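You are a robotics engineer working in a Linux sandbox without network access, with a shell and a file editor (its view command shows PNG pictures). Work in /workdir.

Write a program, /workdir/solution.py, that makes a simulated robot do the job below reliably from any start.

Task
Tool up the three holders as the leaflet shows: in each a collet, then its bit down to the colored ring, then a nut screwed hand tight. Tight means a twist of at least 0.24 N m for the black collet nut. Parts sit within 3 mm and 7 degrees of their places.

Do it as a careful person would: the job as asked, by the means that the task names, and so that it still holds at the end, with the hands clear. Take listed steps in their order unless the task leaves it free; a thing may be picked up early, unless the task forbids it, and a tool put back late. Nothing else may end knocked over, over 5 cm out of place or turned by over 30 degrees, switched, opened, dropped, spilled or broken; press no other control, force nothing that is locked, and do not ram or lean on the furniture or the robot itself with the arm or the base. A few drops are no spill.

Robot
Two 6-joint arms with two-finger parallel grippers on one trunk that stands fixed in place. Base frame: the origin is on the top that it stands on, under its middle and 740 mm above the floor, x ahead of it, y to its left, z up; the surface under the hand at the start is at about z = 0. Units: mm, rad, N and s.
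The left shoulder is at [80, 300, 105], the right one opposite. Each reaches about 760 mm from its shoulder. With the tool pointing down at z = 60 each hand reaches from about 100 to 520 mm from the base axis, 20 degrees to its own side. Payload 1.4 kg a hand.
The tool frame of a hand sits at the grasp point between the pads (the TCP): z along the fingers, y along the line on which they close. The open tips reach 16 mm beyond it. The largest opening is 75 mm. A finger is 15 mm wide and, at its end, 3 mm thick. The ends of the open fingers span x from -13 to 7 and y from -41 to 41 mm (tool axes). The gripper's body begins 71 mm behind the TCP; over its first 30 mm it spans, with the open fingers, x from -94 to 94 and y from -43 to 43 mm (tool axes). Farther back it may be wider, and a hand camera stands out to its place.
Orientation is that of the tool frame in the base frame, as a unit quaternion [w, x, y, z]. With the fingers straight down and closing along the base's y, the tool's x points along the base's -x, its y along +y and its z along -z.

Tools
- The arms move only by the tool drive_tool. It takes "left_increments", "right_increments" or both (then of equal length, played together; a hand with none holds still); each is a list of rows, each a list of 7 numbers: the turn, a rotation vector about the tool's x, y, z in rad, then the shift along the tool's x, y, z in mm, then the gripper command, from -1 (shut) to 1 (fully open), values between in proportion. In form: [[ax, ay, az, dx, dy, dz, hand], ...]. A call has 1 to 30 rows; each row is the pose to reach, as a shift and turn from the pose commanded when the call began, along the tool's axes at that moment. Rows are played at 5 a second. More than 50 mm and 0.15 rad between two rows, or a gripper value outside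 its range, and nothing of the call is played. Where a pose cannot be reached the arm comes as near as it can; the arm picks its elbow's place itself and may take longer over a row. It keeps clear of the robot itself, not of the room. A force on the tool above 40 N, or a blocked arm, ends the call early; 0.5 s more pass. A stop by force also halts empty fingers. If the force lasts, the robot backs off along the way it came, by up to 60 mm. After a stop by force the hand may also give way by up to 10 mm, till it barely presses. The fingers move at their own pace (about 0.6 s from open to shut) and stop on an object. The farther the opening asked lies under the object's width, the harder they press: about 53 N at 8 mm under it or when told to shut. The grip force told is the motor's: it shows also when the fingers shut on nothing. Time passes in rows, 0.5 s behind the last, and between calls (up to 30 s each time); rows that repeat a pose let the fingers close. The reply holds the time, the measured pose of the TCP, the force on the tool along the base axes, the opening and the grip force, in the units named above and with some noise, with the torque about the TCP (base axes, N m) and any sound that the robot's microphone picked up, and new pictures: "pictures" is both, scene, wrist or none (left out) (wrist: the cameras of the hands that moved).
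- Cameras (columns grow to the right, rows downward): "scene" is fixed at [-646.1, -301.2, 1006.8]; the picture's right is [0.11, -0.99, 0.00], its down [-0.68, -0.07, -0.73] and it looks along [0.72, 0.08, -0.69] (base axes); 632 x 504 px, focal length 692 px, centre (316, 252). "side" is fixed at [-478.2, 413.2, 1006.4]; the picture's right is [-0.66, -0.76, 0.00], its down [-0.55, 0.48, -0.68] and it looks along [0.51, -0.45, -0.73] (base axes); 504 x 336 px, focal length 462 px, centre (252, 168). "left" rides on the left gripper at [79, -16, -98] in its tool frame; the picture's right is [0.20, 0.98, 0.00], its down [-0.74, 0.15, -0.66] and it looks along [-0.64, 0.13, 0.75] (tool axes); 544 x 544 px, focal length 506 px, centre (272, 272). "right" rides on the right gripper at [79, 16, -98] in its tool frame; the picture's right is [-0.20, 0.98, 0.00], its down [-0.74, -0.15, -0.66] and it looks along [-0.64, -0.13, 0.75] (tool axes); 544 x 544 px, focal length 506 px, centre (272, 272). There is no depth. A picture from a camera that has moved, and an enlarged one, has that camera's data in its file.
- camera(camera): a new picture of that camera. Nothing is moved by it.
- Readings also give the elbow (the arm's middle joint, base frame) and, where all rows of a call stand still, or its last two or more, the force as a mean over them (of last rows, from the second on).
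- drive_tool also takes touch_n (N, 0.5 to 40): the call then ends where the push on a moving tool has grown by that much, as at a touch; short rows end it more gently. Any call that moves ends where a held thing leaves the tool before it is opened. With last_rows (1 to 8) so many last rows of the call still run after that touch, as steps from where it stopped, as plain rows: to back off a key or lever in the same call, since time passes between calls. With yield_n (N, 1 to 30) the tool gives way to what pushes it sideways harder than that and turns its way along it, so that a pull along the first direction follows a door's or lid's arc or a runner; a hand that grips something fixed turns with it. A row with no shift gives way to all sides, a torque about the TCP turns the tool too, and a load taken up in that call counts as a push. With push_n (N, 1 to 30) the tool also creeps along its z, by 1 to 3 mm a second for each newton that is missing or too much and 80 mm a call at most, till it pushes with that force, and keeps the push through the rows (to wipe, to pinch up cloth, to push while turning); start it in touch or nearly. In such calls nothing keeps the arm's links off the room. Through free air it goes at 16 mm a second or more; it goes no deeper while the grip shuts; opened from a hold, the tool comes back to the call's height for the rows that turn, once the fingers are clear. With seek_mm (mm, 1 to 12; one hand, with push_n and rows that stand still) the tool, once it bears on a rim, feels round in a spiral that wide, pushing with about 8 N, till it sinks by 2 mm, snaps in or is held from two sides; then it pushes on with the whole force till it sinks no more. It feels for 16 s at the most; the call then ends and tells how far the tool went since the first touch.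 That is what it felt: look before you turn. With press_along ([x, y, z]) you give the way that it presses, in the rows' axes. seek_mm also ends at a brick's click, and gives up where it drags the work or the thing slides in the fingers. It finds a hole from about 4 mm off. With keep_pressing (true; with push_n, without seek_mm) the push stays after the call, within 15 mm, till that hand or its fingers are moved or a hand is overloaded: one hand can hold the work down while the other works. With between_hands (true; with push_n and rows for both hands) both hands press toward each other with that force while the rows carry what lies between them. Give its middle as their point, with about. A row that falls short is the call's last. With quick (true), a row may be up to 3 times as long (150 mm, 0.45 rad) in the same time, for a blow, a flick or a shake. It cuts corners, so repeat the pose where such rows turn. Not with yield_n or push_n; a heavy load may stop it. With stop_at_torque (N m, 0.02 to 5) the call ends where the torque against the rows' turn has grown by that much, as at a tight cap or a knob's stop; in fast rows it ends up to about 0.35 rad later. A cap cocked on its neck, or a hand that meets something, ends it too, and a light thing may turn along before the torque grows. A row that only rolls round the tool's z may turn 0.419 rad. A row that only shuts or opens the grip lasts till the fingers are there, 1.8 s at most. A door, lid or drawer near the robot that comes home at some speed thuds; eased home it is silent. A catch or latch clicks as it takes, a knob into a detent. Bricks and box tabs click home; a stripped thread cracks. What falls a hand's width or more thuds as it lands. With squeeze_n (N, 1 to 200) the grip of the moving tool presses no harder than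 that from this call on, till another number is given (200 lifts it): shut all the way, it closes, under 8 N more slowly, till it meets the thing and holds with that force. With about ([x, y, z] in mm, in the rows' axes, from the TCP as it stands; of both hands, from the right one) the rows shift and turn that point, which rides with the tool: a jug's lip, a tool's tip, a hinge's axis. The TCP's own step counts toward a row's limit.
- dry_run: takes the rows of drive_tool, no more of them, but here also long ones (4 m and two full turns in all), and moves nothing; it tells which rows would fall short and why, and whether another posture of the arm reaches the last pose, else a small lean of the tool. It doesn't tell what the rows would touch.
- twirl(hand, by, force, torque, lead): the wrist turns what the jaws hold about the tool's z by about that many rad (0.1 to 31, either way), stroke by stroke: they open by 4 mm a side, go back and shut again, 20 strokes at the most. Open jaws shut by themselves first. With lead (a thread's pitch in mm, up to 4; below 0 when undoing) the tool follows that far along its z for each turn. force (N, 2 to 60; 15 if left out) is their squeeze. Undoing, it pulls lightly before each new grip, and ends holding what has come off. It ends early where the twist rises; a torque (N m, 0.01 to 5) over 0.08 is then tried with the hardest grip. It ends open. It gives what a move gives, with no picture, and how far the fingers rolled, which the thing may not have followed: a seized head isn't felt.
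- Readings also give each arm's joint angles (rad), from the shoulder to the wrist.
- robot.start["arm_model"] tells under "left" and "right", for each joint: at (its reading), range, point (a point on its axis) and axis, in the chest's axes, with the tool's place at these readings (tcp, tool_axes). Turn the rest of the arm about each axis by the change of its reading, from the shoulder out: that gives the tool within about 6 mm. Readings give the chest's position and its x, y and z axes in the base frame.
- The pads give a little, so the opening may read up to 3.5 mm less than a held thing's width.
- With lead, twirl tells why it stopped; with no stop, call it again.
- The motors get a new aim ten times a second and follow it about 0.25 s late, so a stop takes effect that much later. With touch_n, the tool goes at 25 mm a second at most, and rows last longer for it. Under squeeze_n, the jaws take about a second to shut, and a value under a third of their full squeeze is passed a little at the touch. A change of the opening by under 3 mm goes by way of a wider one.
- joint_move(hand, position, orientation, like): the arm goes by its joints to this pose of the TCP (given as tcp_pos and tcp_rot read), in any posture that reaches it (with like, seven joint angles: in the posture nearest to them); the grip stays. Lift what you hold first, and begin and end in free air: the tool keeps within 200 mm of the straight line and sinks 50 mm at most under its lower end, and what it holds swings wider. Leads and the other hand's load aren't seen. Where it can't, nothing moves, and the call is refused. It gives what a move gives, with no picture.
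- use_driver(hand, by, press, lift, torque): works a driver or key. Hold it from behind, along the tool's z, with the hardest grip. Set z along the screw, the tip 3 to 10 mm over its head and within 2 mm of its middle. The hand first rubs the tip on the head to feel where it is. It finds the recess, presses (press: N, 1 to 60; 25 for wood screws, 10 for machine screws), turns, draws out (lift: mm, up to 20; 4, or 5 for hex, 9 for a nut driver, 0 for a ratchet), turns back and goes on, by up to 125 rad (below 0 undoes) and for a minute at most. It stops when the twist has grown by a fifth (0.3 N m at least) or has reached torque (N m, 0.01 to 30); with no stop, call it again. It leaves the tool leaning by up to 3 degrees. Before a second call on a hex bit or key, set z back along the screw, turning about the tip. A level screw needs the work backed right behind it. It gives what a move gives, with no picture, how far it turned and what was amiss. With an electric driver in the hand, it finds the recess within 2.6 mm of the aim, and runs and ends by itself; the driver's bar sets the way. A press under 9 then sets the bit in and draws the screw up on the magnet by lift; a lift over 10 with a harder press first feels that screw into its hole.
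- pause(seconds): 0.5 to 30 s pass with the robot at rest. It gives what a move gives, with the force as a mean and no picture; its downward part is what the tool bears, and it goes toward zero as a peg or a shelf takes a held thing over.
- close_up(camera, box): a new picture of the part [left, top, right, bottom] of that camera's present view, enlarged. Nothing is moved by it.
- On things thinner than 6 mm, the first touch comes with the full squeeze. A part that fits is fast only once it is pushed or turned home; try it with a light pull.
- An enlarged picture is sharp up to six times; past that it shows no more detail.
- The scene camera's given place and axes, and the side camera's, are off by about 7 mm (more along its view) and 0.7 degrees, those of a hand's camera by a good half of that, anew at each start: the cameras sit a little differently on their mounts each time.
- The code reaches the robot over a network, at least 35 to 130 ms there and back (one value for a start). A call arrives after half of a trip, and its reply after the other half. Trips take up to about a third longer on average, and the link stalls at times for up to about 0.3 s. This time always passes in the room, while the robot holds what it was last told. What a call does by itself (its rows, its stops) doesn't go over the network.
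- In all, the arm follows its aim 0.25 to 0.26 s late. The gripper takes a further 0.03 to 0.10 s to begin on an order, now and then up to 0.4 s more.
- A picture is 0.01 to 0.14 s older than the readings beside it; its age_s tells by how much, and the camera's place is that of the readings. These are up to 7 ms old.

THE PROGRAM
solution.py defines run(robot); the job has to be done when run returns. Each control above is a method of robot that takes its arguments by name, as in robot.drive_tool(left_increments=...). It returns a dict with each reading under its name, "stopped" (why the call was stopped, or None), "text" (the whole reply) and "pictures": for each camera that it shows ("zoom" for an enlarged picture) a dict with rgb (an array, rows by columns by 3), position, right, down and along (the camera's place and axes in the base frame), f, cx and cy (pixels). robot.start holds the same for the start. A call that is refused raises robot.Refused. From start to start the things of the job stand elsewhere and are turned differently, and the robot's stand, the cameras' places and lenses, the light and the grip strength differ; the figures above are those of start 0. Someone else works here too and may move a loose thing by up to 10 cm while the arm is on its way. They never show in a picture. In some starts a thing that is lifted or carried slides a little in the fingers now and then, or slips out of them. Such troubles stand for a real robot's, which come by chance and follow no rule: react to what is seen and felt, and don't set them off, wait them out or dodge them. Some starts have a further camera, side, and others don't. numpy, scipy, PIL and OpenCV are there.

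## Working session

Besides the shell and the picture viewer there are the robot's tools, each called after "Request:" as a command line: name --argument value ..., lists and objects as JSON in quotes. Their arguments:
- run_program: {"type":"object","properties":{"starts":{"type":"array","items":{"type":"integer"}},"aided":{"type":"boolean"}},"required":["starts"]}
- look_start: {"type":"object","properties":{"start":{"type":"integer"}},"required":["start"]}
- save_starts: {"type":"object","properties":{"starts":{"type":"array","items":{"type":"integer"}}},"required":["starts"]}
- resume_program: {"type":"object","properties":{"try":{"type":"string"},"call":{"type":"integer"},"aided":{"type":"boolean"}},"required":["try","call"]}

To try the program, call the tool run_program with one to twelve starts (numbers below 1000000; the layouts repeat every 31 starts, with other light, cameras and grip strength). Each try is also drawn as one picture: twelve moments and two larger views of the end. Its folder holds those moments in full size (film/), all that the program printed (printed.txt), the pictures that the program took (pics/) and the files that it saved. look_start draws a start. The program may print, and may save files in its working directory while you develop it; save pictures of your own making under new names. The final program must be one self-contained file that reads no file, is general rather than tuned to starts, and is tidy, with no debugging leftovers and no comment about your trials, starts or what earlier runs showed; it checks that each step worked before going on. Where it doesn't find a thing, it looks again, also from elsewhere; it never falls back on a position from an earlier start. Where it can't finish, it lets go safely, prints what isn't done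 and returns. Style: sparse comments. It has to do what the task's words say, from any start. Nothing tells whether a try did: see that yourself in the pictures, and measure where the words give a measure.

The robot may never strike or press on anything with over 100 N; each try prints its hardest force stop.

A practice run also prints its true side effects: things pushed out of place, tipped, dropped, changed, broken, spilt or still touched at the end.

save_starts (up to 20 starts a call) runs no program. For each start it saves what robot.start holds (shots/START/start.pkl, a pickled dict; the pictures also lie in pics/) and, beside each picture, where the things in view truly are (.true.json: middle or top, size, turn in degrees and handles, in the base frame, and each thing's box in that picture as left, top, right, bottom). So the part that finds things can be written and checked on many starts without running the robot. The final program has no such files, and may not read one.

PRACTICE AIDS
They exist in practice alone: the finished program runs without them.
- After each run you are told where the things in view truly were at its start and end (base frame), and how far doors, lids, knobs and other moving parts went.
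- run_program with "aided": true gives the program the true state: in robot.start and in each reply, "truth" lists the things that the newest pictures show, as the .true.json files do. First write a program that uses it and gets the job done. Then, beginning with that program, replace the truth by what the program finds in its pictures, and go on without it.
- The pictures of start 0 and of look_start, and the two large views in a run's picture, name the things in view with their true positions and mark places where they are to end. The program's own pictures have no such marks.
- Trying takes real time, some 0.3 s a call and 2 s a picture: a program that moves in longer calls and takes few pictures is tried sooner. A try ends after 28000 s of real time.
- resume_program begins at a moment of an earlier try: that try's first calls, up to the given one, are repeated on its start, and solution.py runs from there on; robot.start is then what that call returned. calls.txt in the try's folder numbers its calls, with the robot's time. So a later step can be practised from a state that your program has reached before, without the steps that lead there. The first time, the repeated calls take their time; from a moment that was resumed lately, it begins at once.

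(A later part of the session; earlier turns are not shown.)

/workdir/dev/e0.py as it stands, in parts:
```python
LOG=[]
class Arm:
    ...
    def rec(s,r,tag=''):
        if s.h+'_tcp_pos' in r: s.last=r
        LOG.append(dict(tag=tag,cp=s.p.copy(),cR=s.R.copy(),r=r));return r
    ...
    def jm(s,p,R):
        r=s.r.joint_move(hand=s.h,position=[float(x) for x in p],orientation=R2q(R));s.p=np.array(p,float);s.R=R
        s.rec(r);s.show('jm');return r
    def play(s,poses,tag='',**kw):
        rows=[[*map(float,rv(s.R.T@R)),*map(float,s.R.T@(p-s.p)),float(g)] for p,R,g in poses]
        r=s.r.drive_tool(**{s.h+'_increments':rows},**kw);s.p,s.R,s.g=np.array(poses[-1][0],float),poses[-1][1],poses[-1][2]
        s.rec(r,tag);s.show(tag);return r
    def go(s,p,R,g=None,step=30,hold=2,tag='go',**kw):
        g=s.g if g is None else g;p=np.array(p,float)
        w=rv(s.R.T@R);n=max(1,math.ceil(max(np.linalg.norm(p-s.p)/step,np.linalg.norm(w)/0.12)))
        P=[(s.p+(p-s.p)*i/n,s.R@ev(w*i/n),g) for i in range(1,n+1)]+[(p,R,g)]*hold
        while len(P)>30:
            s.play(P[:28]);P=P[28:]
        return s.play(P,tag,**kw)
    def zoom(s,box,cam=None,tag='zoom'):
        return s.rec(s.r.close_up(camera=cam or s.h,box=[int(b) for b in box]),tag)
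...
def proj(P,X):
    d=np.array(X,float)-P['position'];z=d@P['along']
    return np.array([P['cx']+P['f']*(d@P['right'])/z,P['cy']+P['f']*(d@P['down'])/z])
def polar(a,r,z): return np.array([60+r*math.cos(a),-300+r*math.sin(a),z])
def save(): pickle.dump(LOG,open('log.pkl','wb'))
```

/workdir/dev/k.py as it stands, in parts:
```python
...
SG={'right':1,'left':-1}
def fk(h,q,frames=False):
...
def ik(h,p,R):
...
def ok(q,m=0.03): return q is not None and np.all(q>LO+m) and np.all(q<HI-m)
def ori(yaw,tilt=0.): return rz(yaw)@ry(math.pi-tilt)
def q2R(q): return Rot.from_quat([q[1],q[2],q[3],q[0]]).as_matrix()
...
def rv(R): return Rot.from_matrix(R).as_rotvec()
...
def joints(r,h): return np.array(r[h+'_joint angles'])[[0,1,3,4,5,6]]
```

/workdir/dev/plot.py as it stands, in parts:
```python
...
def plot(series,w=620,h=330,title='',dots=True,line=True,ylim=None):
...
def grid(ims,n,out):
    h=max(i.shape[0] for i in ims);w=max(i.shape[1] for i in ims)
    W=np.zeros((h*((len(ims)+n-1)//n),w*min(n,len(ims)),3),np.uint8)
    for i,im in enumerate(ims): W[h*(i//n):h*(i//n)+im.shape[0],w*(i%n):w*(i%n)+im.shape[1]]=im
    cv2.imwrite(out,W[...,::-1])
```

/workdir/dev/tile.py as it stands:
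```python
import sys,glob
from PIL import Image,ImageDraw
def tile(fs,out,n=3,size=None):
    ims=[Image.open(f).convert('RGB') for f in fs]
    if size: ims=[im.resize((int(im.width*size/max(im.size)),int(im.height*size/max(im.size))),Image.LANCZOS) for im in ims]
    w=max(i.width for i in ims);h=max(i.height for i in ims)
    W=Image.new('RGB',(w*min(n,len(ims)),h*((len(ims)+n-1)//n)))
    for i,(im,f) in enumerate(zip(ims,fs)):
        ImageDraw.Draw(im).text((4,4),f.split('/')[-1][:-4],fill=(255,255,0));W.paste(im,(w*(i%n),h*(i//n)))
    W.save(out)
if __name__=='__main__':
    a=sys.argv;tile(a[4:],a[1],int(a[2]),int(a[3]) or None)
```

View /workdir/v/a.png

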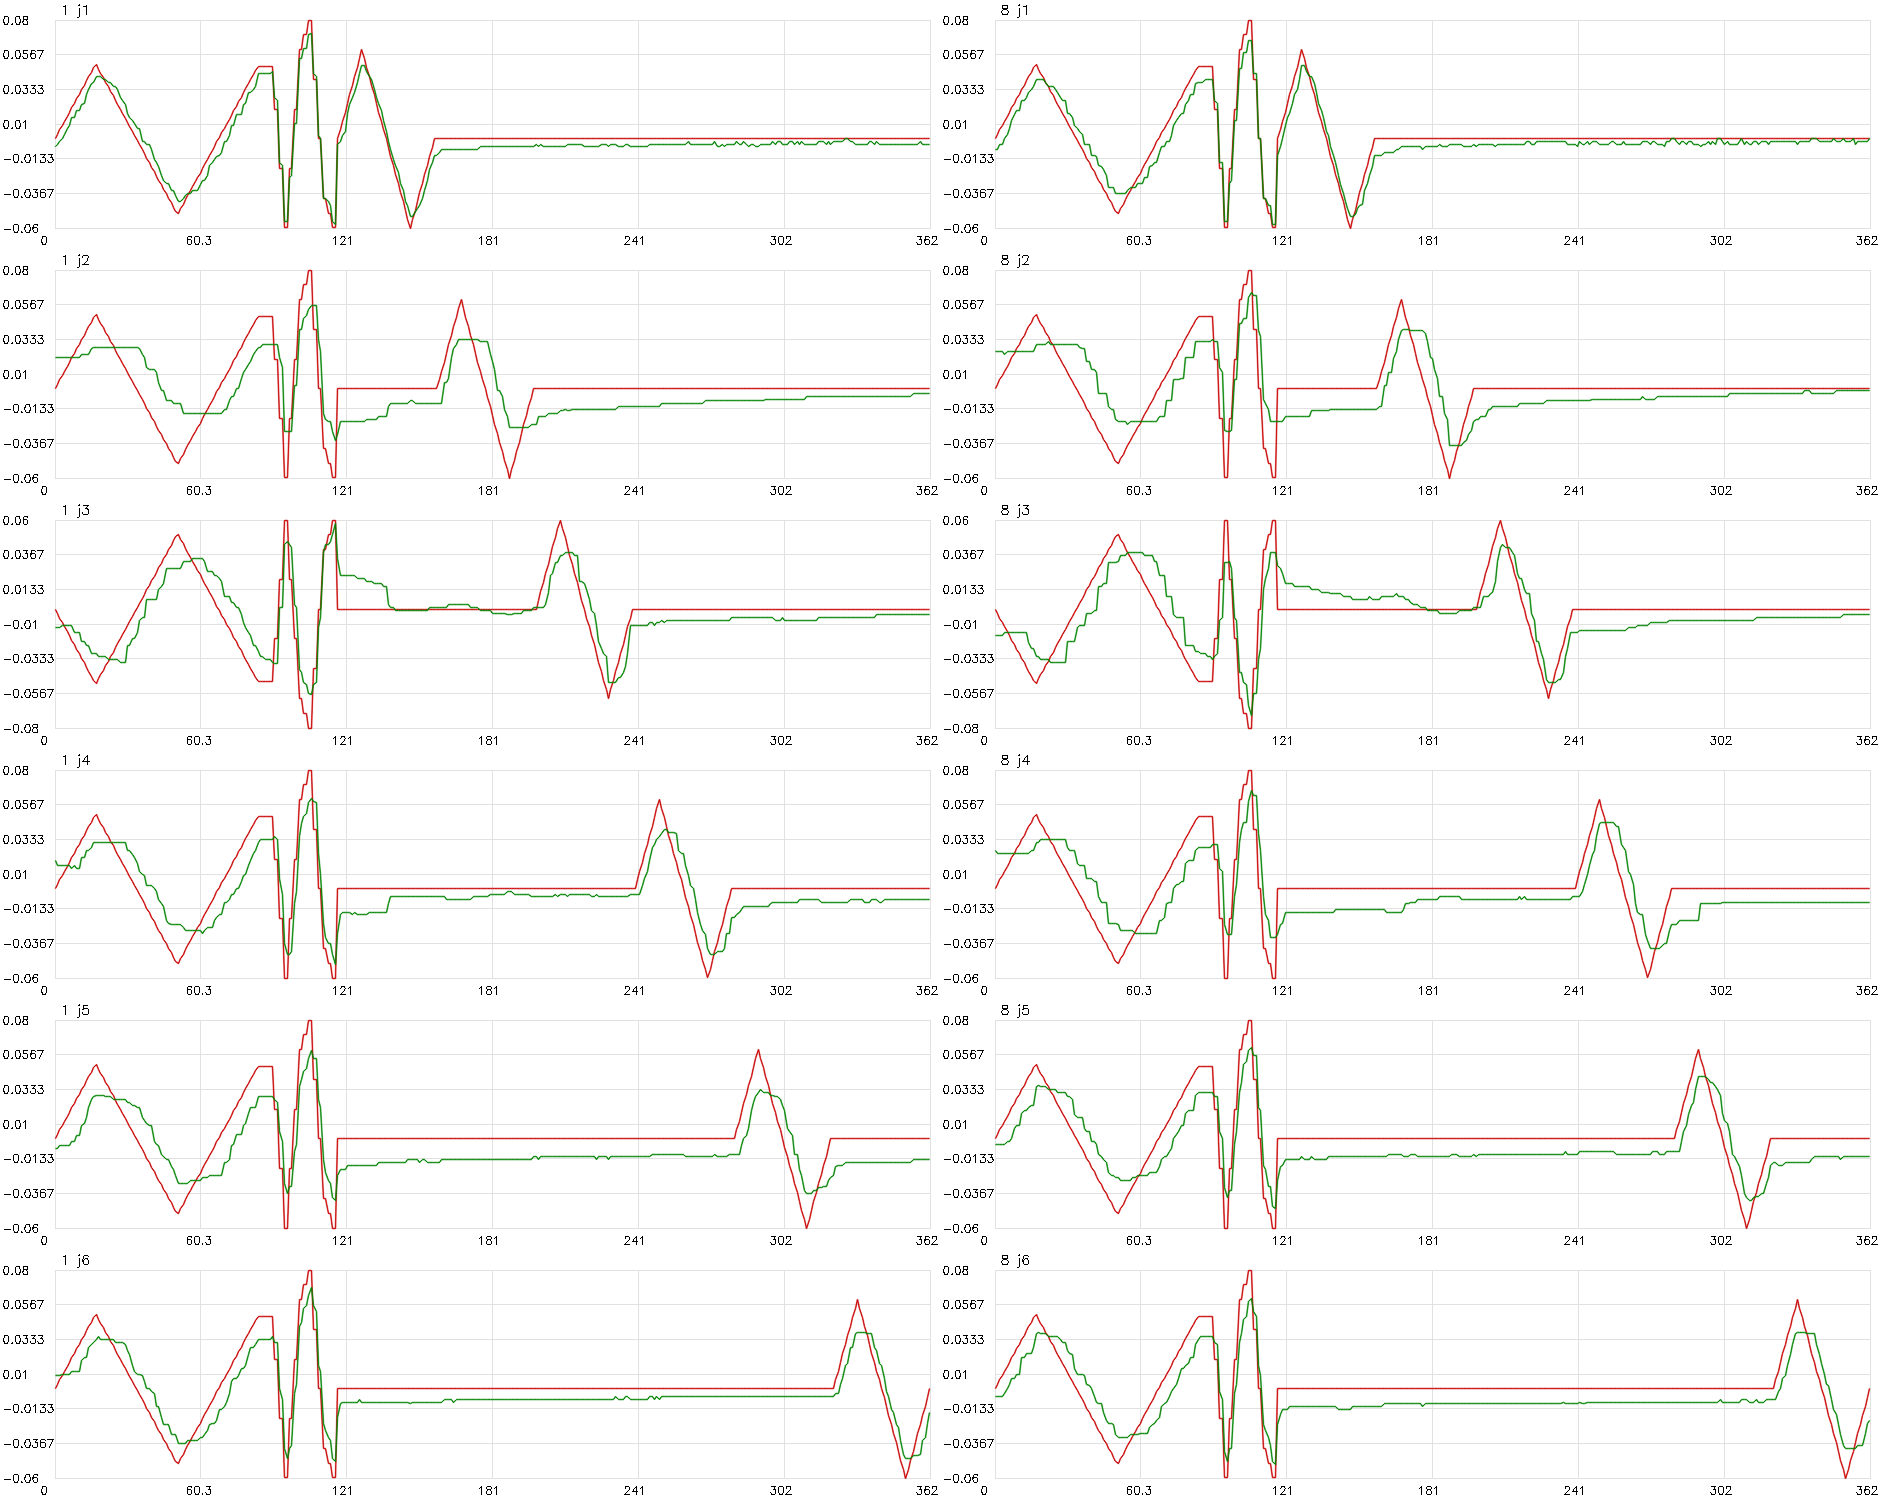

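```bash
cd /workdir; cat >> dev/k.py <<'E'
def jac(h,q):
    p,R,F=fk(h,q,True);s=SG[h]
    ax=[s*F[0][1][:,2],F[1][1][:,1],F[2][1][:,1],F[3][1][:,1],-s*F[4][1][:,2],s*F[5][1][:,0]]
    return np.array([np.r_[np.cross(a,p-f[0]),a] for a,f in zip(ax,F)]).T
def qfine(r,h):
    q=joints(r,h);p,R=fk(h,q);J=jac(h,q)
    A=np.vstack([np.eye(6)/4e-4,J[:3]/0.07,J[3:]/8e-4])
    b=np.r_[np.zeros(6),(np.array(r[h+'_tcp_pos'])-p)/0.07,rv(q2R(r[h+'_tcp_rot'])@R.T)/8e-4]
    return q+np.linalg.lstsq(A,b,rcond=None)[0]
E
cat > dev/x3.py <<'E'

def run(robot):
    A=Arm(robot,'right');A.rec(robot.start,'start');d=math.radians
    A.show=lambda tag:None
    p,R=polar(d(-20),400,150),ori(d(-20),d(20))
    A.jm(p,R);q0=ik('right',p,R);rng=np.random.default_rng(1)
    band=np.array([.009,.026,.019,.021,.02,.016])
    def to(qs,tag):
        A.play([(*fk('right',q),1) for q in qs],tag);LOG[-1]['qs']=qs
    for i in range(110):
        q=qfine(A.last,'right')
        sg=np.where(np.abs(q-q0)>0.03,np.sign(q0-q),rng.choice([-1,1],6))
        a=sg*band*rng.uniform(0.8,2.4,6)
        if i>=60: a*=rng.random(6)<0.35
        to([q+a,q],'pulse')
    for i in range(16):
        t=q0+rng.uniform(-.02,.02,6)
        to([t+band*(-1)**k*a for k,a in enumerate(np.linspace(2.4,0.9,12 if i%2 else 24))]+[t],'dither')
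    save()
E
cat dev/k.py dev/e0.py dev/x3.py > solution.py
```

```text
(no output)
```

Request:
run_program --starts '[1,8]'

```text
start 1: the program crashed; ended at 52 s after 54 calls; force stops 0; side effects: none; picture: runs/007_start1/film.png
truly, at the start (base frame, mm): spring collet middle [130.0, -86.0, 16.0], turned -122.0 degrees; spring collet middle [414.0, -106.0, 16.0], turned 51.0 degrees; spring collet middle [380.0, 10.0, 16.0], turned 4.0 degrees; blue drill bit middle [262.0, 7.0, 36.0], turned -45.0 degrees; green sanding drum middle [297.0, -28.0, 33.0], turned -45.0 degrees; red ball probe middle [226.0, 42.0, 34.0], turned -45.0 degrees; black collet nut middle [622.0, -486.0, 11.0], turned -136.0 degrees; black collet nut middle [422.0, -361.0, 11.0], turned -4.0 degrees; black collet nut middle [482.0, -562.0, 11.0], turned -95.0 degrees; tooling leaflet middle [629.0, -22.0, 133.0], turned -42.0 degrees
truly, at the end (base frame, mm): spring collet middle [130.0, -86.0, 16.0], turned -122.0 degrees; spring collet middle [414.0, -106.0, 16.0], turned 51.0 degrees; spring collet middle [380.0, 10.0, 16.0], turned 4.0 degrees; blue drill bit middle [262.0, 7.0, 36.0], turned -45.0 degrees; green sanding drum middle [297.0, -28.0, 33.0], turned -45.0 degrees; red ball probe middle [226.0, 42.0, 34.0], turned -45.0 degrees; black collet nut middle [622.0, -486.0, 11.0], turned -136.0 degrees; black collet nut middle [422.0, -361.0, 11.0], turned -4.0 degrees; black collet nut middle [482.0, -562.0, 11.0], turned -95.0 degrees; tooling leaflet middle [629.0, -22.0, 133.0], turned -42.0 degrees
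Traceback (most recent call last):
  File "solution.py", line 109, in run
    to([q+a,q],'pulse')
    ~~^^^^^^^^^^^^^^^^^
  File "solution.py", line 103, in to
    A.play([(*fk('right',q),1) for q in qs],tag);LOG[-1]['qs']=qs
    ~~~~~~^^^^^^^^^^^^^^^^^^^^^^^^^^^^^^^^^^^^^^
  File "solution.py", line 77, in play
    r=s.r.drive_tool(**{s.h+'_increments':rows},**kw);s.p,s.R,s.g=np.array(poses[-1][0],float),poses[-1][1],poses[-1][2]
Refused: row 1 steps farther than a row can; nothing moved

start 8: the program crashed; ended at 106 s after 112 calls; force stops 0; side effects: none; picture: runs/007_start8/film.png
truly, at the start (base frame, mm): spring collet middle [325.0, 123.0, 16.0], turned 78.0 degrees; spring collet middle [563.0, -103.0, 16.0], turned -84.0 degrees; spring collet middle [269.0, 215.0, 16.0], turned -154.0 degrees; blue drill bit middle [297.0, 42.0, 36.0], turned -45.0 degrees; green sanding drum middle [332.0, 7.0, 33.0], turned -45.0 degrees; red ball probe middle [262.0, 78.0, 34.0], turned -45.0 degrees; black collet nut middle [324.0, -221.0, 11.0], turned 44.0 degrees; black collet nut middle [762.0, -541.0, 11.0], turned 108.0 degrees; black collet nut middle [634.0, -260.0, 11.0], turned -31.0 degrees; tooling leaflet middle [626.0, 52.0, 133.0], turned -51.0 degrees
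truly, at the end (base frame, mm): spring collet middle [325.0, 123.0, 16.0], turned 78.0 degrees; spring collet middle [563.0, -103.0, 16.0], turned -84.0 degrees; spring collet middle [269.0, 215.0, 16.0], turned -154.0 degrees; blue drill bit middle [297.0, 42.0, 36.0], turned -45.0 degrees; green sanding drum middle [332.0, 7.0, 33.0], turned -45.0 degrees; red ball probe middle [262.0, 78.0, 34.0], turned -45.0 degrees; black collet nut middle [324.0, -221.0, 11.0], turned 44.0 degrees; black collet nut middle [762.0, -541.0, 11.0], turned 108.0 degrees; black collet nut middle [634.0, -260.0, 11.0], turned -31.0 degrees; tooling leaflet middle [626.0, 52.0, 133.0], turned -51.0 degrees
Traceback (most recent call last):
  File "solution.py", line 112, in run
    to([t+band*(-1)**k*a for k,a in enumerate(np.linspace(2.4,0.9,12 if i%2 else 24))]+[t],'dither')
    ~~^^^^^^^^^^^^^^^^^^^^^^^^^^^^^^^^^^^^^^^^^^^^^^^^^^^^^^^^^^^^^^^^^^^^^^^^^^^^^^^^^^^^^^^^^^^^^^
  File "solution.py", line 103, in to
    A.play([(*fk('right',q),1) for q in qs],tag);LOG[-1]['qs']=qs
    ~~~~~~^^^^^^^^^^^^^^^^^^^^^^^^^^^^^^^^^^^^^^
  File "solution.py", line 77, in play
    r=s.r.drive_tool(**{s.h+'_increments':rows},**kw);s.p,s.R,s.g=np.array(poses[-1][0],float),poses[-1][1],poses[-1][2]
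Refused: row 2 steps farther than a row can; nothing moved
```

```bash
cd /workdir; cat > /tmp/t.py <<'E'
import sys; sys.path[:0]=['/workdir/dev']
from k import *
from plot import *
ims=[];D={}
for s in [1,8]:
  L=pickle.load(open(f'/workdir/runs/007_start{s}/log.pkl','rb'))[1:]
  Q=np.array([qfine(l['r'],'right') for l in L])
  P=[i for i,l in enumerate(L) if l['tag']=='pulse']
  a=np.array([L[i]['qs'][0]-L[i]['qs'][1] for i in P]);dq=np.array([Q[i]-Q[i-1] for i in P]);D[s]=a,dq
  for i,l in enumerate(L):
    if l['tag']=='dither': print(len(l['qs']),(Q[i]-l['qs'][-1])*1000,np.array(l['r']['right_tcp_pos'])-l['cp'],l['r']['time'])
for j in range(6):
    ims.append(plot([(D[s][0][sl,j]*1e3,D[s][1][sl,j]*1e3) for s in D for sl in (slice(0,60),slice(60,None))],w=620,h=450,title=f'j{j+1}',line=False))
grid(ims,3,'/workdir/v/a.png')
E
python3 /tmp/t.py
```

```text
Traceback (most recent call last):
  File "/tmp/t.py", line 6, in <module>
    L=pickle.load(open(f'/workdir/runs/007_start{s}/log.pkl','rb'))[1:]
                  ~~~~^^^^^^^^^^^^^^^^^^^^^^^^^^^^^^^^^^^^^^^^^^^^
FileNotFoundError: [Errno 2] No such file or directory: '/workdir/runs/007_start1/log.pkl'
```

View /workdir/v/a.png

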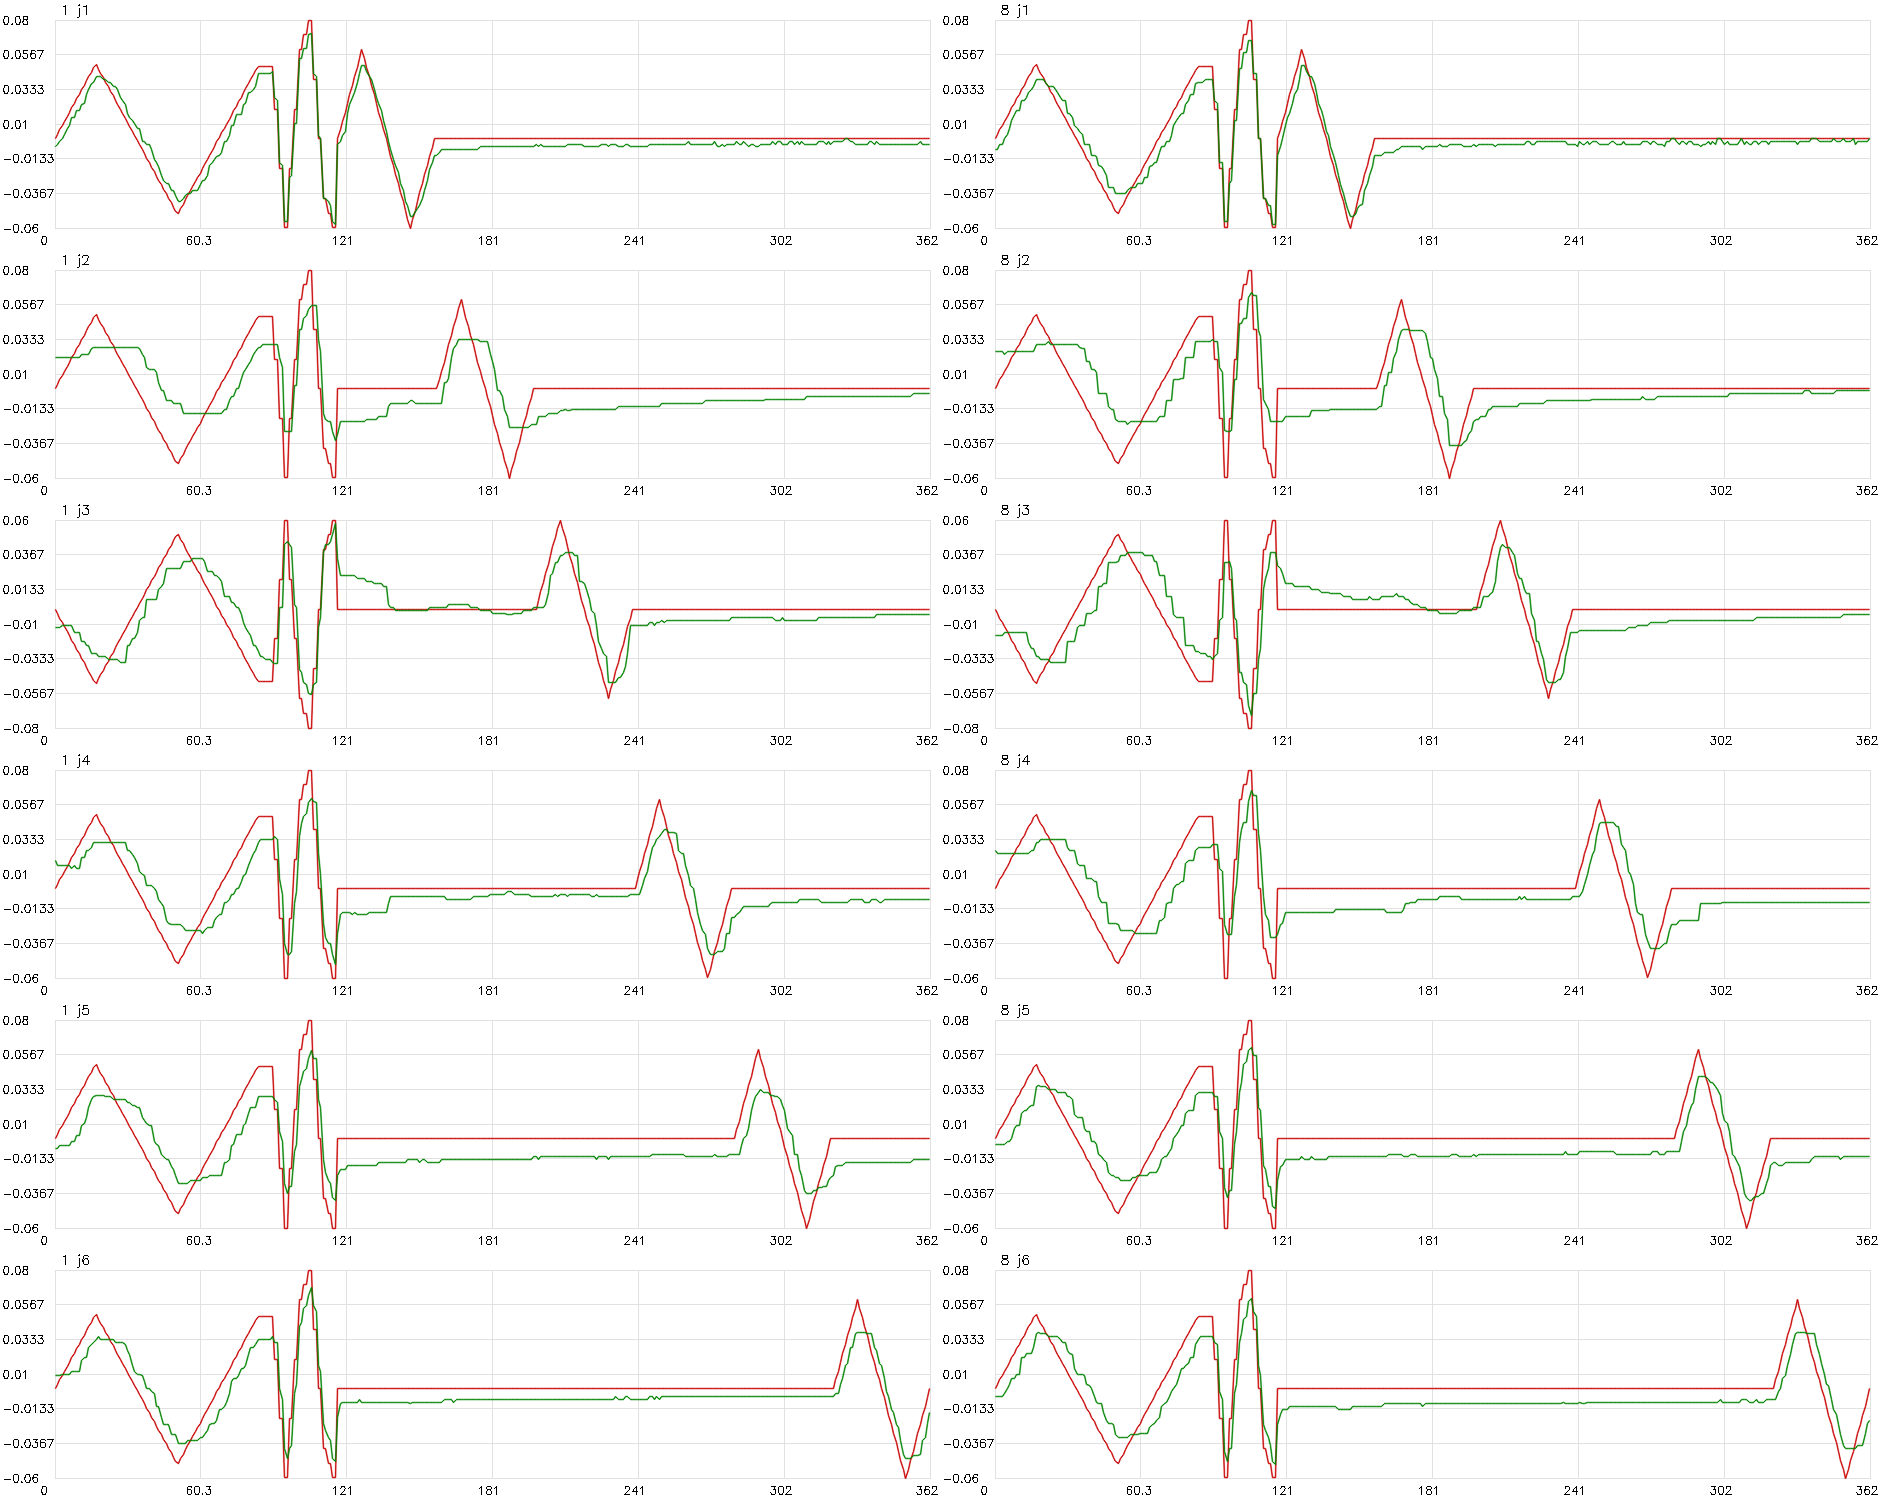

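```bash
cd /workdir; cat >> dev/e0.py <<'E'
def run(robot):
    try: main(robot)
    finally: save()
E
cat > dev/x3.py <<'E'

def main(robot):
    A=Arm(robot,'right');A.rec(robot.start,'start');d=math.radians
    A.show=lambda tag:None
    p,R=polar(d(-20),400,150),ori(d(-20),d(20))
    A.jm(p,R);q0=ik('right',p,R);rng=np.random.default_rng(1)
    band=np.array([.009,.026,.019,.021,.02,.016])
    def to(qs,tag,**kw):
        try: A.play([(*fk('right',q),1) for q in qs],tag,**kw);LOG[-1]['qs']=qs
        except robot.Refused as e: print(tag,e)
    for i in range(90):
        q=qfine(A.last,'right')
        sg=np.where(np.abs(q-q0)>0.03,np.sign(q0-q),rng.choice([-1,1],6))
        a=sg*band*rng.uniform(0.8,2.3,6)
        if i>=50: a*=rng.random(6)<0.35
        to([q+a,q],'pulse')
    for i in range(20):
        t=q0+rng.uniform(-.02,.02,6);sg=np.array([1,1,-1,1,1,1]) if i<10 else np.array([1,1,-1,-1,-1,1])
        to([t]+[t+band*sg*(-1)**k*a for k,a in enumerate(np.linspace(2.0,0.9,12 if i%2 else 24))]+[t],'dither')
E
cat dev/k.py dev/e0.py dev/x3.py > solution.py; sed -i 's/007_start/008_start/; s/slice(0,60),slice(60,None)/slice(0,50),slice(50,None)/' /tmp/t.py
```

```text
(no output)
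```

Request:
run_program --starts '[1,8]'

```text
start 1: the program ran to its end; ended at 135 s after 111 calls; force stops 0; side effects: none; picture: runs/008_start1/film.png
truly, at the start (base frame, mm): spring collet middle [130.0, -86.0, 16.0], turned -122.0 degrees; spring collet middle [414.0, -106.0, 16.0], turned 51.0 degrees; spring collet middle [380.0, 10.0, 16.0], turned 4.0 degrees; blue drill bit middle [262.0, 7.0, 36.0], turned -45.0 degrees; green sanding drum middle [297.0, -28.0, 33.0], turned -45.0 degrees; red ball probe middle [226.0, 42.0, 34.0], turned -45.0 degrees; black collet nut middle [622.0, -486.0, 11.0], turned -136.0 degrees; black collet nut middle [422.0, -361.0, 11.0], turned -4.0 degrees; black collet nut middle [482.0, -562.0, 11.0], turned -95.0 degrees; tooling leaflet middle [629.0, -22.0, 133.0], turned -42.0 degrees
truly, at the end (base frame, mm): spring collet middle [130.0, -86.0, 16.0], turned -122.0 degrees; spring collet middle [414.0, -106.0, 16.0], turned 51.0 degrees; spring collet middle [380.0, 10.0, 16.0], turned 4.0 degrees; blue drill bit middle [262.0, 7.0, 36.0], turned -45.0 degrees; green sanding drum middle [297.0, -28.0, 33.0], turned -45.0 degrees; red ball probe middle [226.0, 42.0, 34.0], turned -45.0 degrees; black collet nut middle [622.0, -486.0, 11.0], turned -136.0 degrees; black collet nut middle [422.0, -361.0, 11.0], turned -4.0 degrees; black collet nut middle [482.0, -562.0, 11.0], turned -95.0 degrees; tooling leaflet middle [629.0, -22.0, 133.0], turned -42.0 degrees
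dither row 3 steps farther than a row can; nothing moved
dither row 3 steps farther than a row can; nothing moved
dither row 3 steps farther than a row can; nothing moved
dither row 3 steps farther than a row can; nothing moved
dither row 3 steps farther than a row can; nothing moved
dither row 3 steps farther than a row can; nothing moved
dither row 3 steps farther than a row can; nothing moved
dither row 3 steps farther than a row can; nothing moved
dither row 3 steps farther than a row can; nothing moved
dither row 3 steps farther than a row can; nothing moved

start 8: the program ran to its end; ended at 133 s after 111 calls; force stops 0; side effects: none; picture: runs/008_start8/film.png
truly, at the start (base frame, mm): spring collet middle [325.0, 123.0, 16.0], turned 78.0 degrees; spring collet middle [563.0, -103.0, 16.0], turned -84.0 degrees; spring collet middle [269.0, 215.0, 16.0], turned -154.0 degrees; blue drill bit middle [297.0, 42.0, 36.0], turned -45.0 degrees; green sanding drum middle [332.0, 7.0, 33.0], turned -45.0 degrees; red ball probe middle [262.0, 78.0, 34.0], turned -45.0 degrees; black collet nut middle [324.0, -221.0, 11.0], turned 44.0 degrees; black collet nut middle [762.0, -541.0, 11.0], turned 108.0 degrees; black collet nut middle [634.0, -260.0, 11.0], turned -31.0 degrees; tooling leaflet middle [626.0, 52.0, 133.0], turned -51.0 degrees
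truly, at the end (base frame, mm): spring collet middle [325.0, 123.0, 16.0], turned 78.0 degrees; spring collet middle [563.0, -103.0, 16.0], turned -84.0 degrees; spring collet middle [269.0, 215.0, 16.0], turned -154.0 degrees; blue drill bit middle [297.0, 42.0, 36.0], turned -45.0 degrees; green sanding drum middle [332.0, 7.0, 33.0], turned -45.0 degrees; red ball probe middle [262.0, 78.0, 34.0], turned -45.0 degrees; black collet nut middle [324.0, -221.0, 11.0], turned 44.0 degrees; black collet nut middle [762.0, -541.0, 11.0], turned 108.0 degrees; black collet nut middle [634.0, -260.0, 11.0], turned -31.0 degrees; tooling leaflet middle [626.0, 52.0, 133.0], turned -51.0 degrees
dither row 3 steps farther than a row can; nothing moved
dither row 3 steps farther than a row can; nothing moved
dither row 3 steps farther than a row can; nothing moved
dither row 3 steps farther than a row can; nothing moved
dither row 3 steps farther than a row can; nothing moved
dither row 3 steps farther than a row can; nothing moved
dither row 3 steps farther than a row can; nothing moved
dither row 3 steps farther than a row can; nothing moved
dither row 3 steps farther than a row can; nothing moved
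dither row 3 steps farther than a row can; nothing moved
```

```bash
cd /workdir; python3 /tmp/t.py
```

```text
26 [-2.555  6.894  0.249  3.975  6.07  -0.318] [-1.422 -1.633 -2.778] 94.7
14 [ 3.614 15.077 -1.723  2.428 12.288  0.82 ] [ 0.253 -0.729 -5.331] 98.0
26 [-0.18   0.133 -3.096  2.431  6.304  1.605] [-0.29  -1.023  0.716] 103.8
14 [ 2.072 14.919  1.659  2.858  3.065 -1.453] [-0.196  0.308 -6.24 ] 107.1
26 [ 0.544 -0.837  8.946 -4.635 -1.344  0.408] [-0.543  0.747 -2.073] 112.9
14 [ 0.217 -1.968  1.279  3.161 -4.526 -2.462] [-0.882  1.12   0.317] 116.2
26 [2.088 7.657 0.245 0.577 8.478 2.396] [-0.035 -0.494 -2.938] 122.0
14 [-0.227  2.22  -1.828  7.625  3.282  1.117] [-1.47  -0.11  -0.627] 125.4
26 [ 1.275  1.59   2.794  1.245  5.779 -0.722] [-0.924 -0.15  -1.388] 131.1
14 [ 1.629 12.773  3.438  3.912 -2.203  1.862] [-0.608  1.392 -5.905] 134.5
26 [-2.877  5.416  0.875 -1.84   0.974 -4.228] [-0.122 -1.533 -2.278] 92.8
14 [ 2.666  9.674  6.562 -1.405  7.088  2.462] [-0.447  0.171 -5.531] 96.2
26 [-1.769  2.961  7.288  1.083  3.312  1.732] [-1.99  -0.523 -3.284] 102.0
14 [ 1.747  4.456 13.507 -0.887  2.911 -4.297] [-2.196  0.808 -5.64 ] 105.3
26 [-0.047  5.88   6.891  1.393  0.593 -3.041] [-1.543  0.347 -4.273] 111.0
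14 [-0.572  4.172  9.305 -5.94   0.251 -3.696] [-0.582 -0.28  -3.983] 114.4
26 [ 2.274  8.145  8.366 -2.518  5.837  4.482] [-0.635  0.406 -5.338] 120.1
14 [-0.217  8.759  5.168  2.847  3.359  5.898] [-1.47   0.09  -4.927] 123.5
26 [-1.613  2.497  5.581 -5.713  5.999  1.064] [-0.224 -1.55  -2.388] 129.2
14 [ 2.911 12.959  3.545  2.671 -0.021  2.006] [-0.308  1.392 -6.005] 132.6
```

View /workdir/v/a.png

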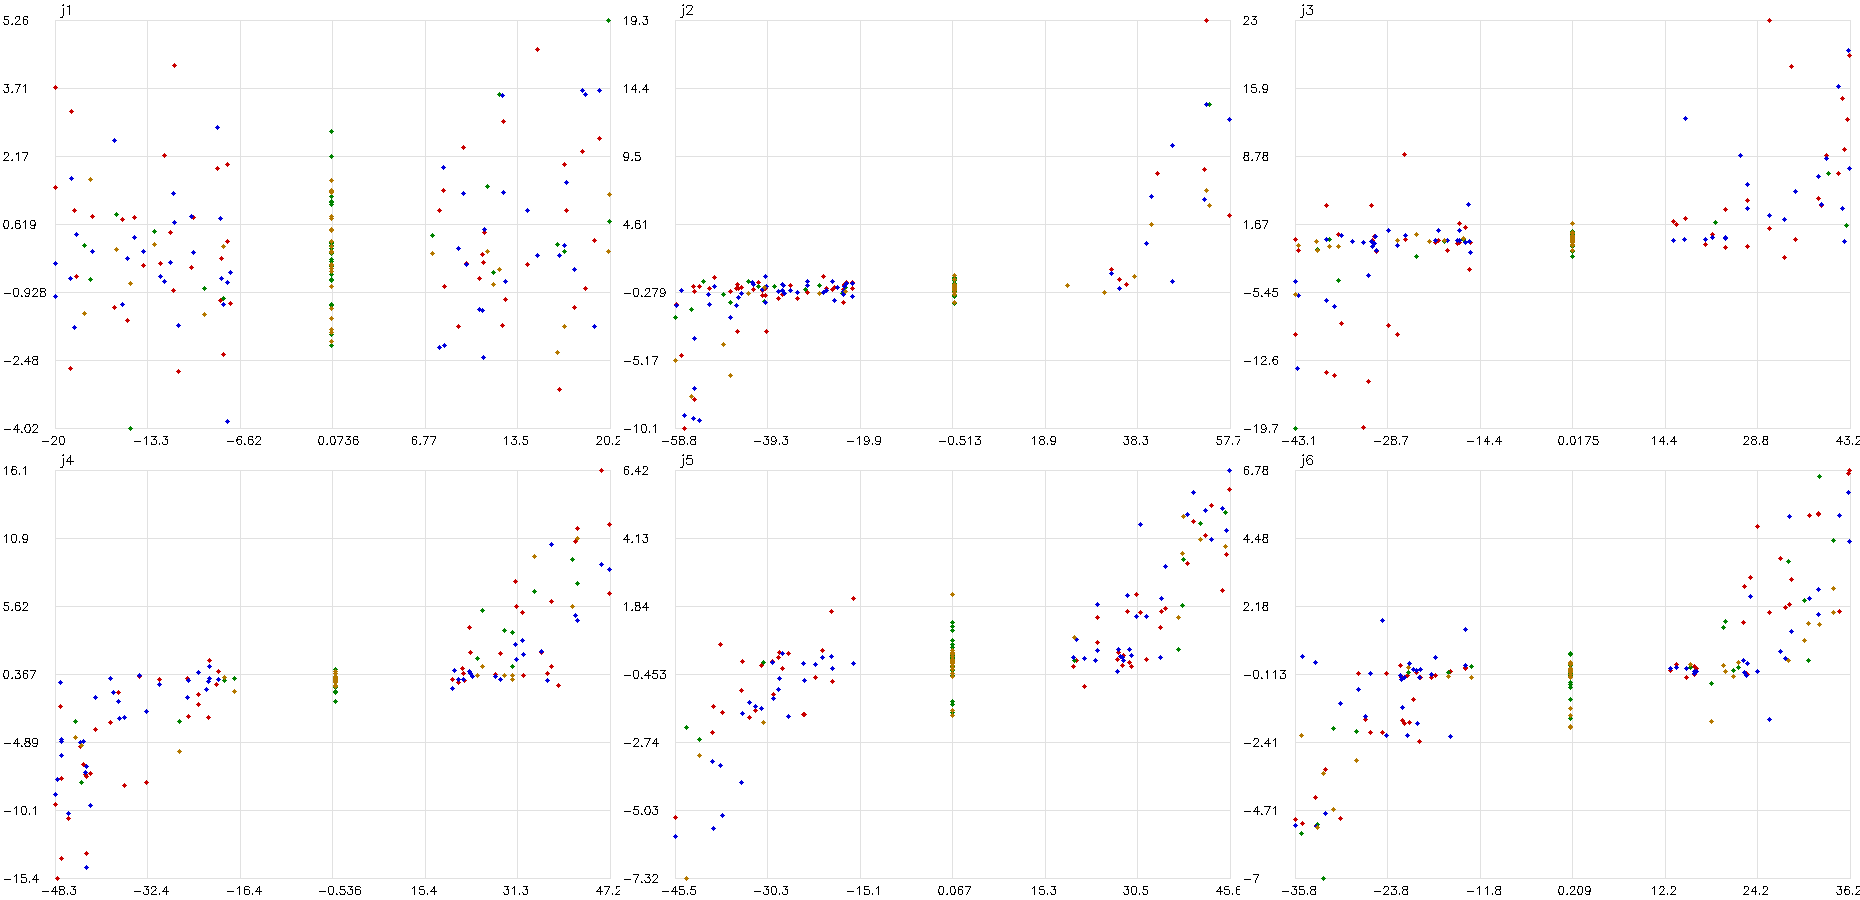

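```bash
cd /workdir; cat >> dev/k.py <<'E'
def ray(P,u,v):
    d=np.array(P['along'])+np.array(P['right'])*(u-P['cx'])/P['f']+np.array(P['down'])*(v-P['cy'])/P['f'];return d/np.linalg.norm(d)
def tri(obs):
    A=np.zeros((3,3));b=np.zeros(3)
    for P,u,v in obs:
        d=ray(P,u,v);M=np.eye(3)-np.outer(d,d);A+=M;b+=M@np.array(P['position'])
    return np.linalg.solve(A,b)
def onz(P,u,v,z):
    d=ray(P,u,v);return np.array(P['position'])+d*(z-P['position'][2])/d[2]
E
python3 - <<'E'
import sys,json; sys.path[:0]=['/workdir/dev']
from k import *
J=lambda n:json.load(open(f'/workdir/runs/005_start1/pics/{n}.json'))
z4,z5,z6,h13=J('004_zoom'),J('005_zoom'),J('006_zoom'),J('013_right')
print(tri([(z4,444,57),(z6,251,289)]),tri([(z4,444,57),(h13,333,333)]),tri([(z4,322,149),(h13,501,195)]))
for uv in [(444,57),(322,149),(187,252)]: print(onz(z4,*uv,82))
print(onz(z4,219,501,0),onz(z4,568,192,0),onz(z4,217,443,30),onz(z4,568,139,30),onz(z4,53,368,30))
print(onz(z5,428,73,64),onz(z5,303,147,70),onz(z5,173,264,62))
E
```

```text
[ 487.766 -291.02    74.001] [ 484.794 -288.283   76.18 ] [ 417.273 -225.878   82.763]
[ 473.232 -287.691   82.   ]
[ 413.87  -227.527   82.   ]
[ 354.622 -168.176   82.   ]
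[ 305.682 -170.624    0.   ] [ 480.189 -344.828    0.   ] [ 304.183 -171.421   30.   ] [ 478.215 -343.703   30.   ] [ 359.768 -113.562   30.   ]
[302.122 -37.963  64.   ] [266.64   -2.702  70.   ] [231.012  33.28   62.   ]
```

```bash
cd /workdir; cat >> dev/e0.py <<'E'
CP=np.array([79,16,-98.]);CR=np.array([[-0.2,0.98,0],[-0.74,-0.15,-0.66],[-0.64,-0.13,0.75]]).T
def lookpose(X,yaw,tilt,dist,uv=(272,200)):
    R=ori(yaw,tilt);d=CR@np.array([(uv[0]-272)/506,(uv[1]-272)/506,1]);d/=np.linalg.norm(d)
    return np.array(X,float)-R@(CP+d*dist),R
def box(P,X,half):
    u,v=np.clip(proj(P,X),half,[P['rgb'].shape[1]-half,P['rgb'].shape[0]-half]);return [u-half,v-half,u+half,v+half]
E
cat > dev/x4.py <<'E'

def main(robot):
    A=Arm(robot,'right');A.rec(robot.start,'start');d=math.radians
    A.show=lambda tag:None
    A.jm(polar(d(0),330,160),ori(0,d(10)))
    def look(X,yaw,tilt,dist,uv=(272,200),zoom=0,tag='look'):
        p,R=lookpose(X,d(yaw),d(tilt),dist,uv)
        if not ok(ik('right',p,R)) or p[2]<115: print('skip',X,yaw,tilt,dist,p,ik('right',p,R));return
        r=A.go(p,R,tag=tag,pictures='wrist',step=40)
        if zoom: A.zoom(box(r['pictures']['right'],X,zoom))
    T=[np.array([354,-163,70]),np.array([412,-222,70]),np.array([472,-280,70])]
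    look(T[1],20,10,330,(272,150));look(T[1],45,15,300,(272,150));look(T[1],-20,10,330,(272,150))
    look(T[1],15,10,200,zoom=110);look(T[1],15,25,200,zoom=110);look(T[1],60,10,200,zoom=110);look(T[1],-40,5,200,zoom=110)
    look(T[0],25,0,180,(272,120),zoom=110);look(T[0],100,0,190,(272,120),zoom=110);look(T[2],5,10,190,zoom=110);look(T[2],-50,10,220,zoom=110)
    look(T[2],20,35,260,(272,100),zoom=110)
    look([422,-361,15],-10,5,230,(272,130),zoom=70);look([422,-361,15],-10,25,260,(272,60),zoom=60)
    look([414,-106,15],25,10,250,(272,130),zoom=60);look([414,-106,15],25,25,270,(272,60),zoom=60)
    B=np.array([262,7,35])
    look(B,55,0,220,(272,150),zoom=70);look(B,55,20,260,(272,100),zoom=70);look(B,20,0,220,(272,150),zoom=70);look(B,90,0,220,(272,150),zoom=70)
    look([297,-28,40],45,0,200,(272,130),zoom=70);look([226,42,40],60,0,200,(272,130),zoom=70)
    look([250,-60,20],55,0,300,(272,150))
    A.go(polar(d(20),300,160),ori(d(20),d(10)))
    A.go(polar(d(-35),400,150),ori(d(-35),d(15)),pictures='wrist',tag='finger')
    for g in [0.6,0.2,-0.2,-0.6,-1]:
        A.go(A.p,A.R,g,hold=4,pictures='wrist',tag='finger');print(A.last['right_finger_gap'])
    A.zoom([180,140,360,320])
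    A.go(A.p,A.R,0.3,hold=4)
    S=robot.start['pictures']['scene']
    for p,R in [(polar(d(55),230,170),ori(d(55),d(10))),(polar(d(55),230,170),ori(d(110),0)),(polar(d(55),260,170),ori(d(0),0)),(polar(d(55),300,130),ori(d(80),d(40))),(polar(d(55),260,170),ori(d(-20),0))]:
        A.go(p,R,tag='show',pictures='scene')
        A.zoom(box(S,p-R[:,2]*70,110),'scene');A.zoom(box(S,p-R[:,2]*15,45),'scene')
E
cat dev/k.py dev/e0.py dev/x4.py > solution.py
```

```text
(no output)
```

Request:
run_program --starts '[1]'

```text
start 1: the program ran to its end; ended at 84 s after 63 calls; force stops 0; side effects: none; picture: runs/009_start1/film.png
truly, at the start (base frame, mm): spring collet middle [130.0, -86.0, 16.0], turned -122.0 degrees; spring collet middle [414.0, -106.0, 16.0], turned 51.0 degrees; spring collet middle [380.0, 10.0, 16.0], turned 4.0 degrees; blue drill bit middle [262.0, 7.0, 36.0], turned -45.0 degrees; green sanding drum middle [297.0, -28.0, 33.0], turned -45.0 degrees; red ball probe middle [226.0, 42.0, 34.0], turned -45.0 degrees; black collet nut middle [622.0, -486.0, 11.0], turned -136.0 degrees; black collet nut middle [422.0, -361.0, 11.0], turned -4.0 degrees; black collet nut middle [482.0, -562.0, 11.0], turned -95.0 degrees; tooling leaflet middle [629.0, -22.0, 133.0], turned -42.0 degrees
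truly, at the end (base frame, mm): spring collet middle [130.0, -86.0, 16.0], turned -122.0 degrees; spring collet middle [414.0, -106.0, 16.0], turned 51.0 degrees; spring collet middle [380.0, 10.0, 16.0], turned 4.0 degrees; blue drill bit middle [262.0, 7.0, 36.0], turned -45.0 degrees; green sanding drum middle [297.0, -28.0, 33.0], turned -45.0 degrees; red ball probe middle [226.0, 42.0, 34.0], turned -45.0 degrees; black collet nut middle [622.0, -486.0, 11.0], turned -136.0 degrees; black collet nut middle [422.0, -361.0, 11.0], turned -4.0 degrees; black collet nut middle [482.0, -562.0, 11.0], turned -95.0 degrees; tooling leaflet middle [629.0, -22.0, 133.0], turned -42.0 degrees
skip [ 412 -222   70] 20 10 330 [ 310.746 -243.697  249.932] [ 0.228  0.076  1.212  1.68   1.55  -0.12 ]
skip [ 412 -222   70] 45 15 300 [ 334.645 -283.101  218.078] [ 0.06   0.023  1.408  1.513  1.398 -0.708]
skip [ 412 -222   70] -20 10 330 [ 320.488 -173.536  249.932] [0.417 0.211 1.051 1.753 1.692 0.759]
skip [250, -60, 20] 55 0 300 [208.327 -99.478 188.372] [ 0.938  0.109  1.457  1.576  1.571 -0.022]
60.1
45.0
29.9
15.1
0.0
```

```bash
cd /workdir; ls runs/009_start1/pics/*.png | xargs -n1 basename | tr '\n' ' '
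```

```text
000_left.png 000_right.png 000_scene.png 000_side.png 002_right.png 003_zoom.png 004_right.png 005_zoom.png 006_right.png 008_zoom.png 009_right.png 010_zoom.png 011_right.png 013_zoom.png 014_right.png 015_zoom.png 016_right.png 018_zoom.png 019_right.png 020_zoom.png 021_right.png 023_zoom.png 024_right.png 025_zoom.png 026_right.png 027_zoom.png 028_right.png 030_zoom.png 031_right.png 032_zoom.png 033_right.png 034_zoom.png 035_right.png 037_zoom.png 038_right.png 039_zoom.png 040_right.png 042_zoom.png 043_right.png 044_zoom.png 045_right.png 046_zoom.png 049_right.png 050_right.png 052_right.png 053_right.png 054_right.png 056_right.png 057_zoom.png 059_scene.png 060_zoom.png 061_zoom.png 062_scene.png 063_zoom.png 064_zoom.png 065_scene.png 066_zoom.png 067_zoom.png 068_scene.png 069_zoom.png 070_zoom.png 071_scene.png 072_zoom.png 073_zoom.png 
```

```bash
cd /workdir/runs/009_start1/pics; python3 /workdir/dev/tile.py /workdir/v/a.png 4 0 0{03,05,08,10,13,18,20,23,27,30,32,34}_zoom.png;  python3 /workdir/dev/tile.py /workdir/v/b.png 4 480 0{60,63,66,69,61,64,67,70,72,73,57}_zoom.png 056_right.png
```

```text
(no output)
```

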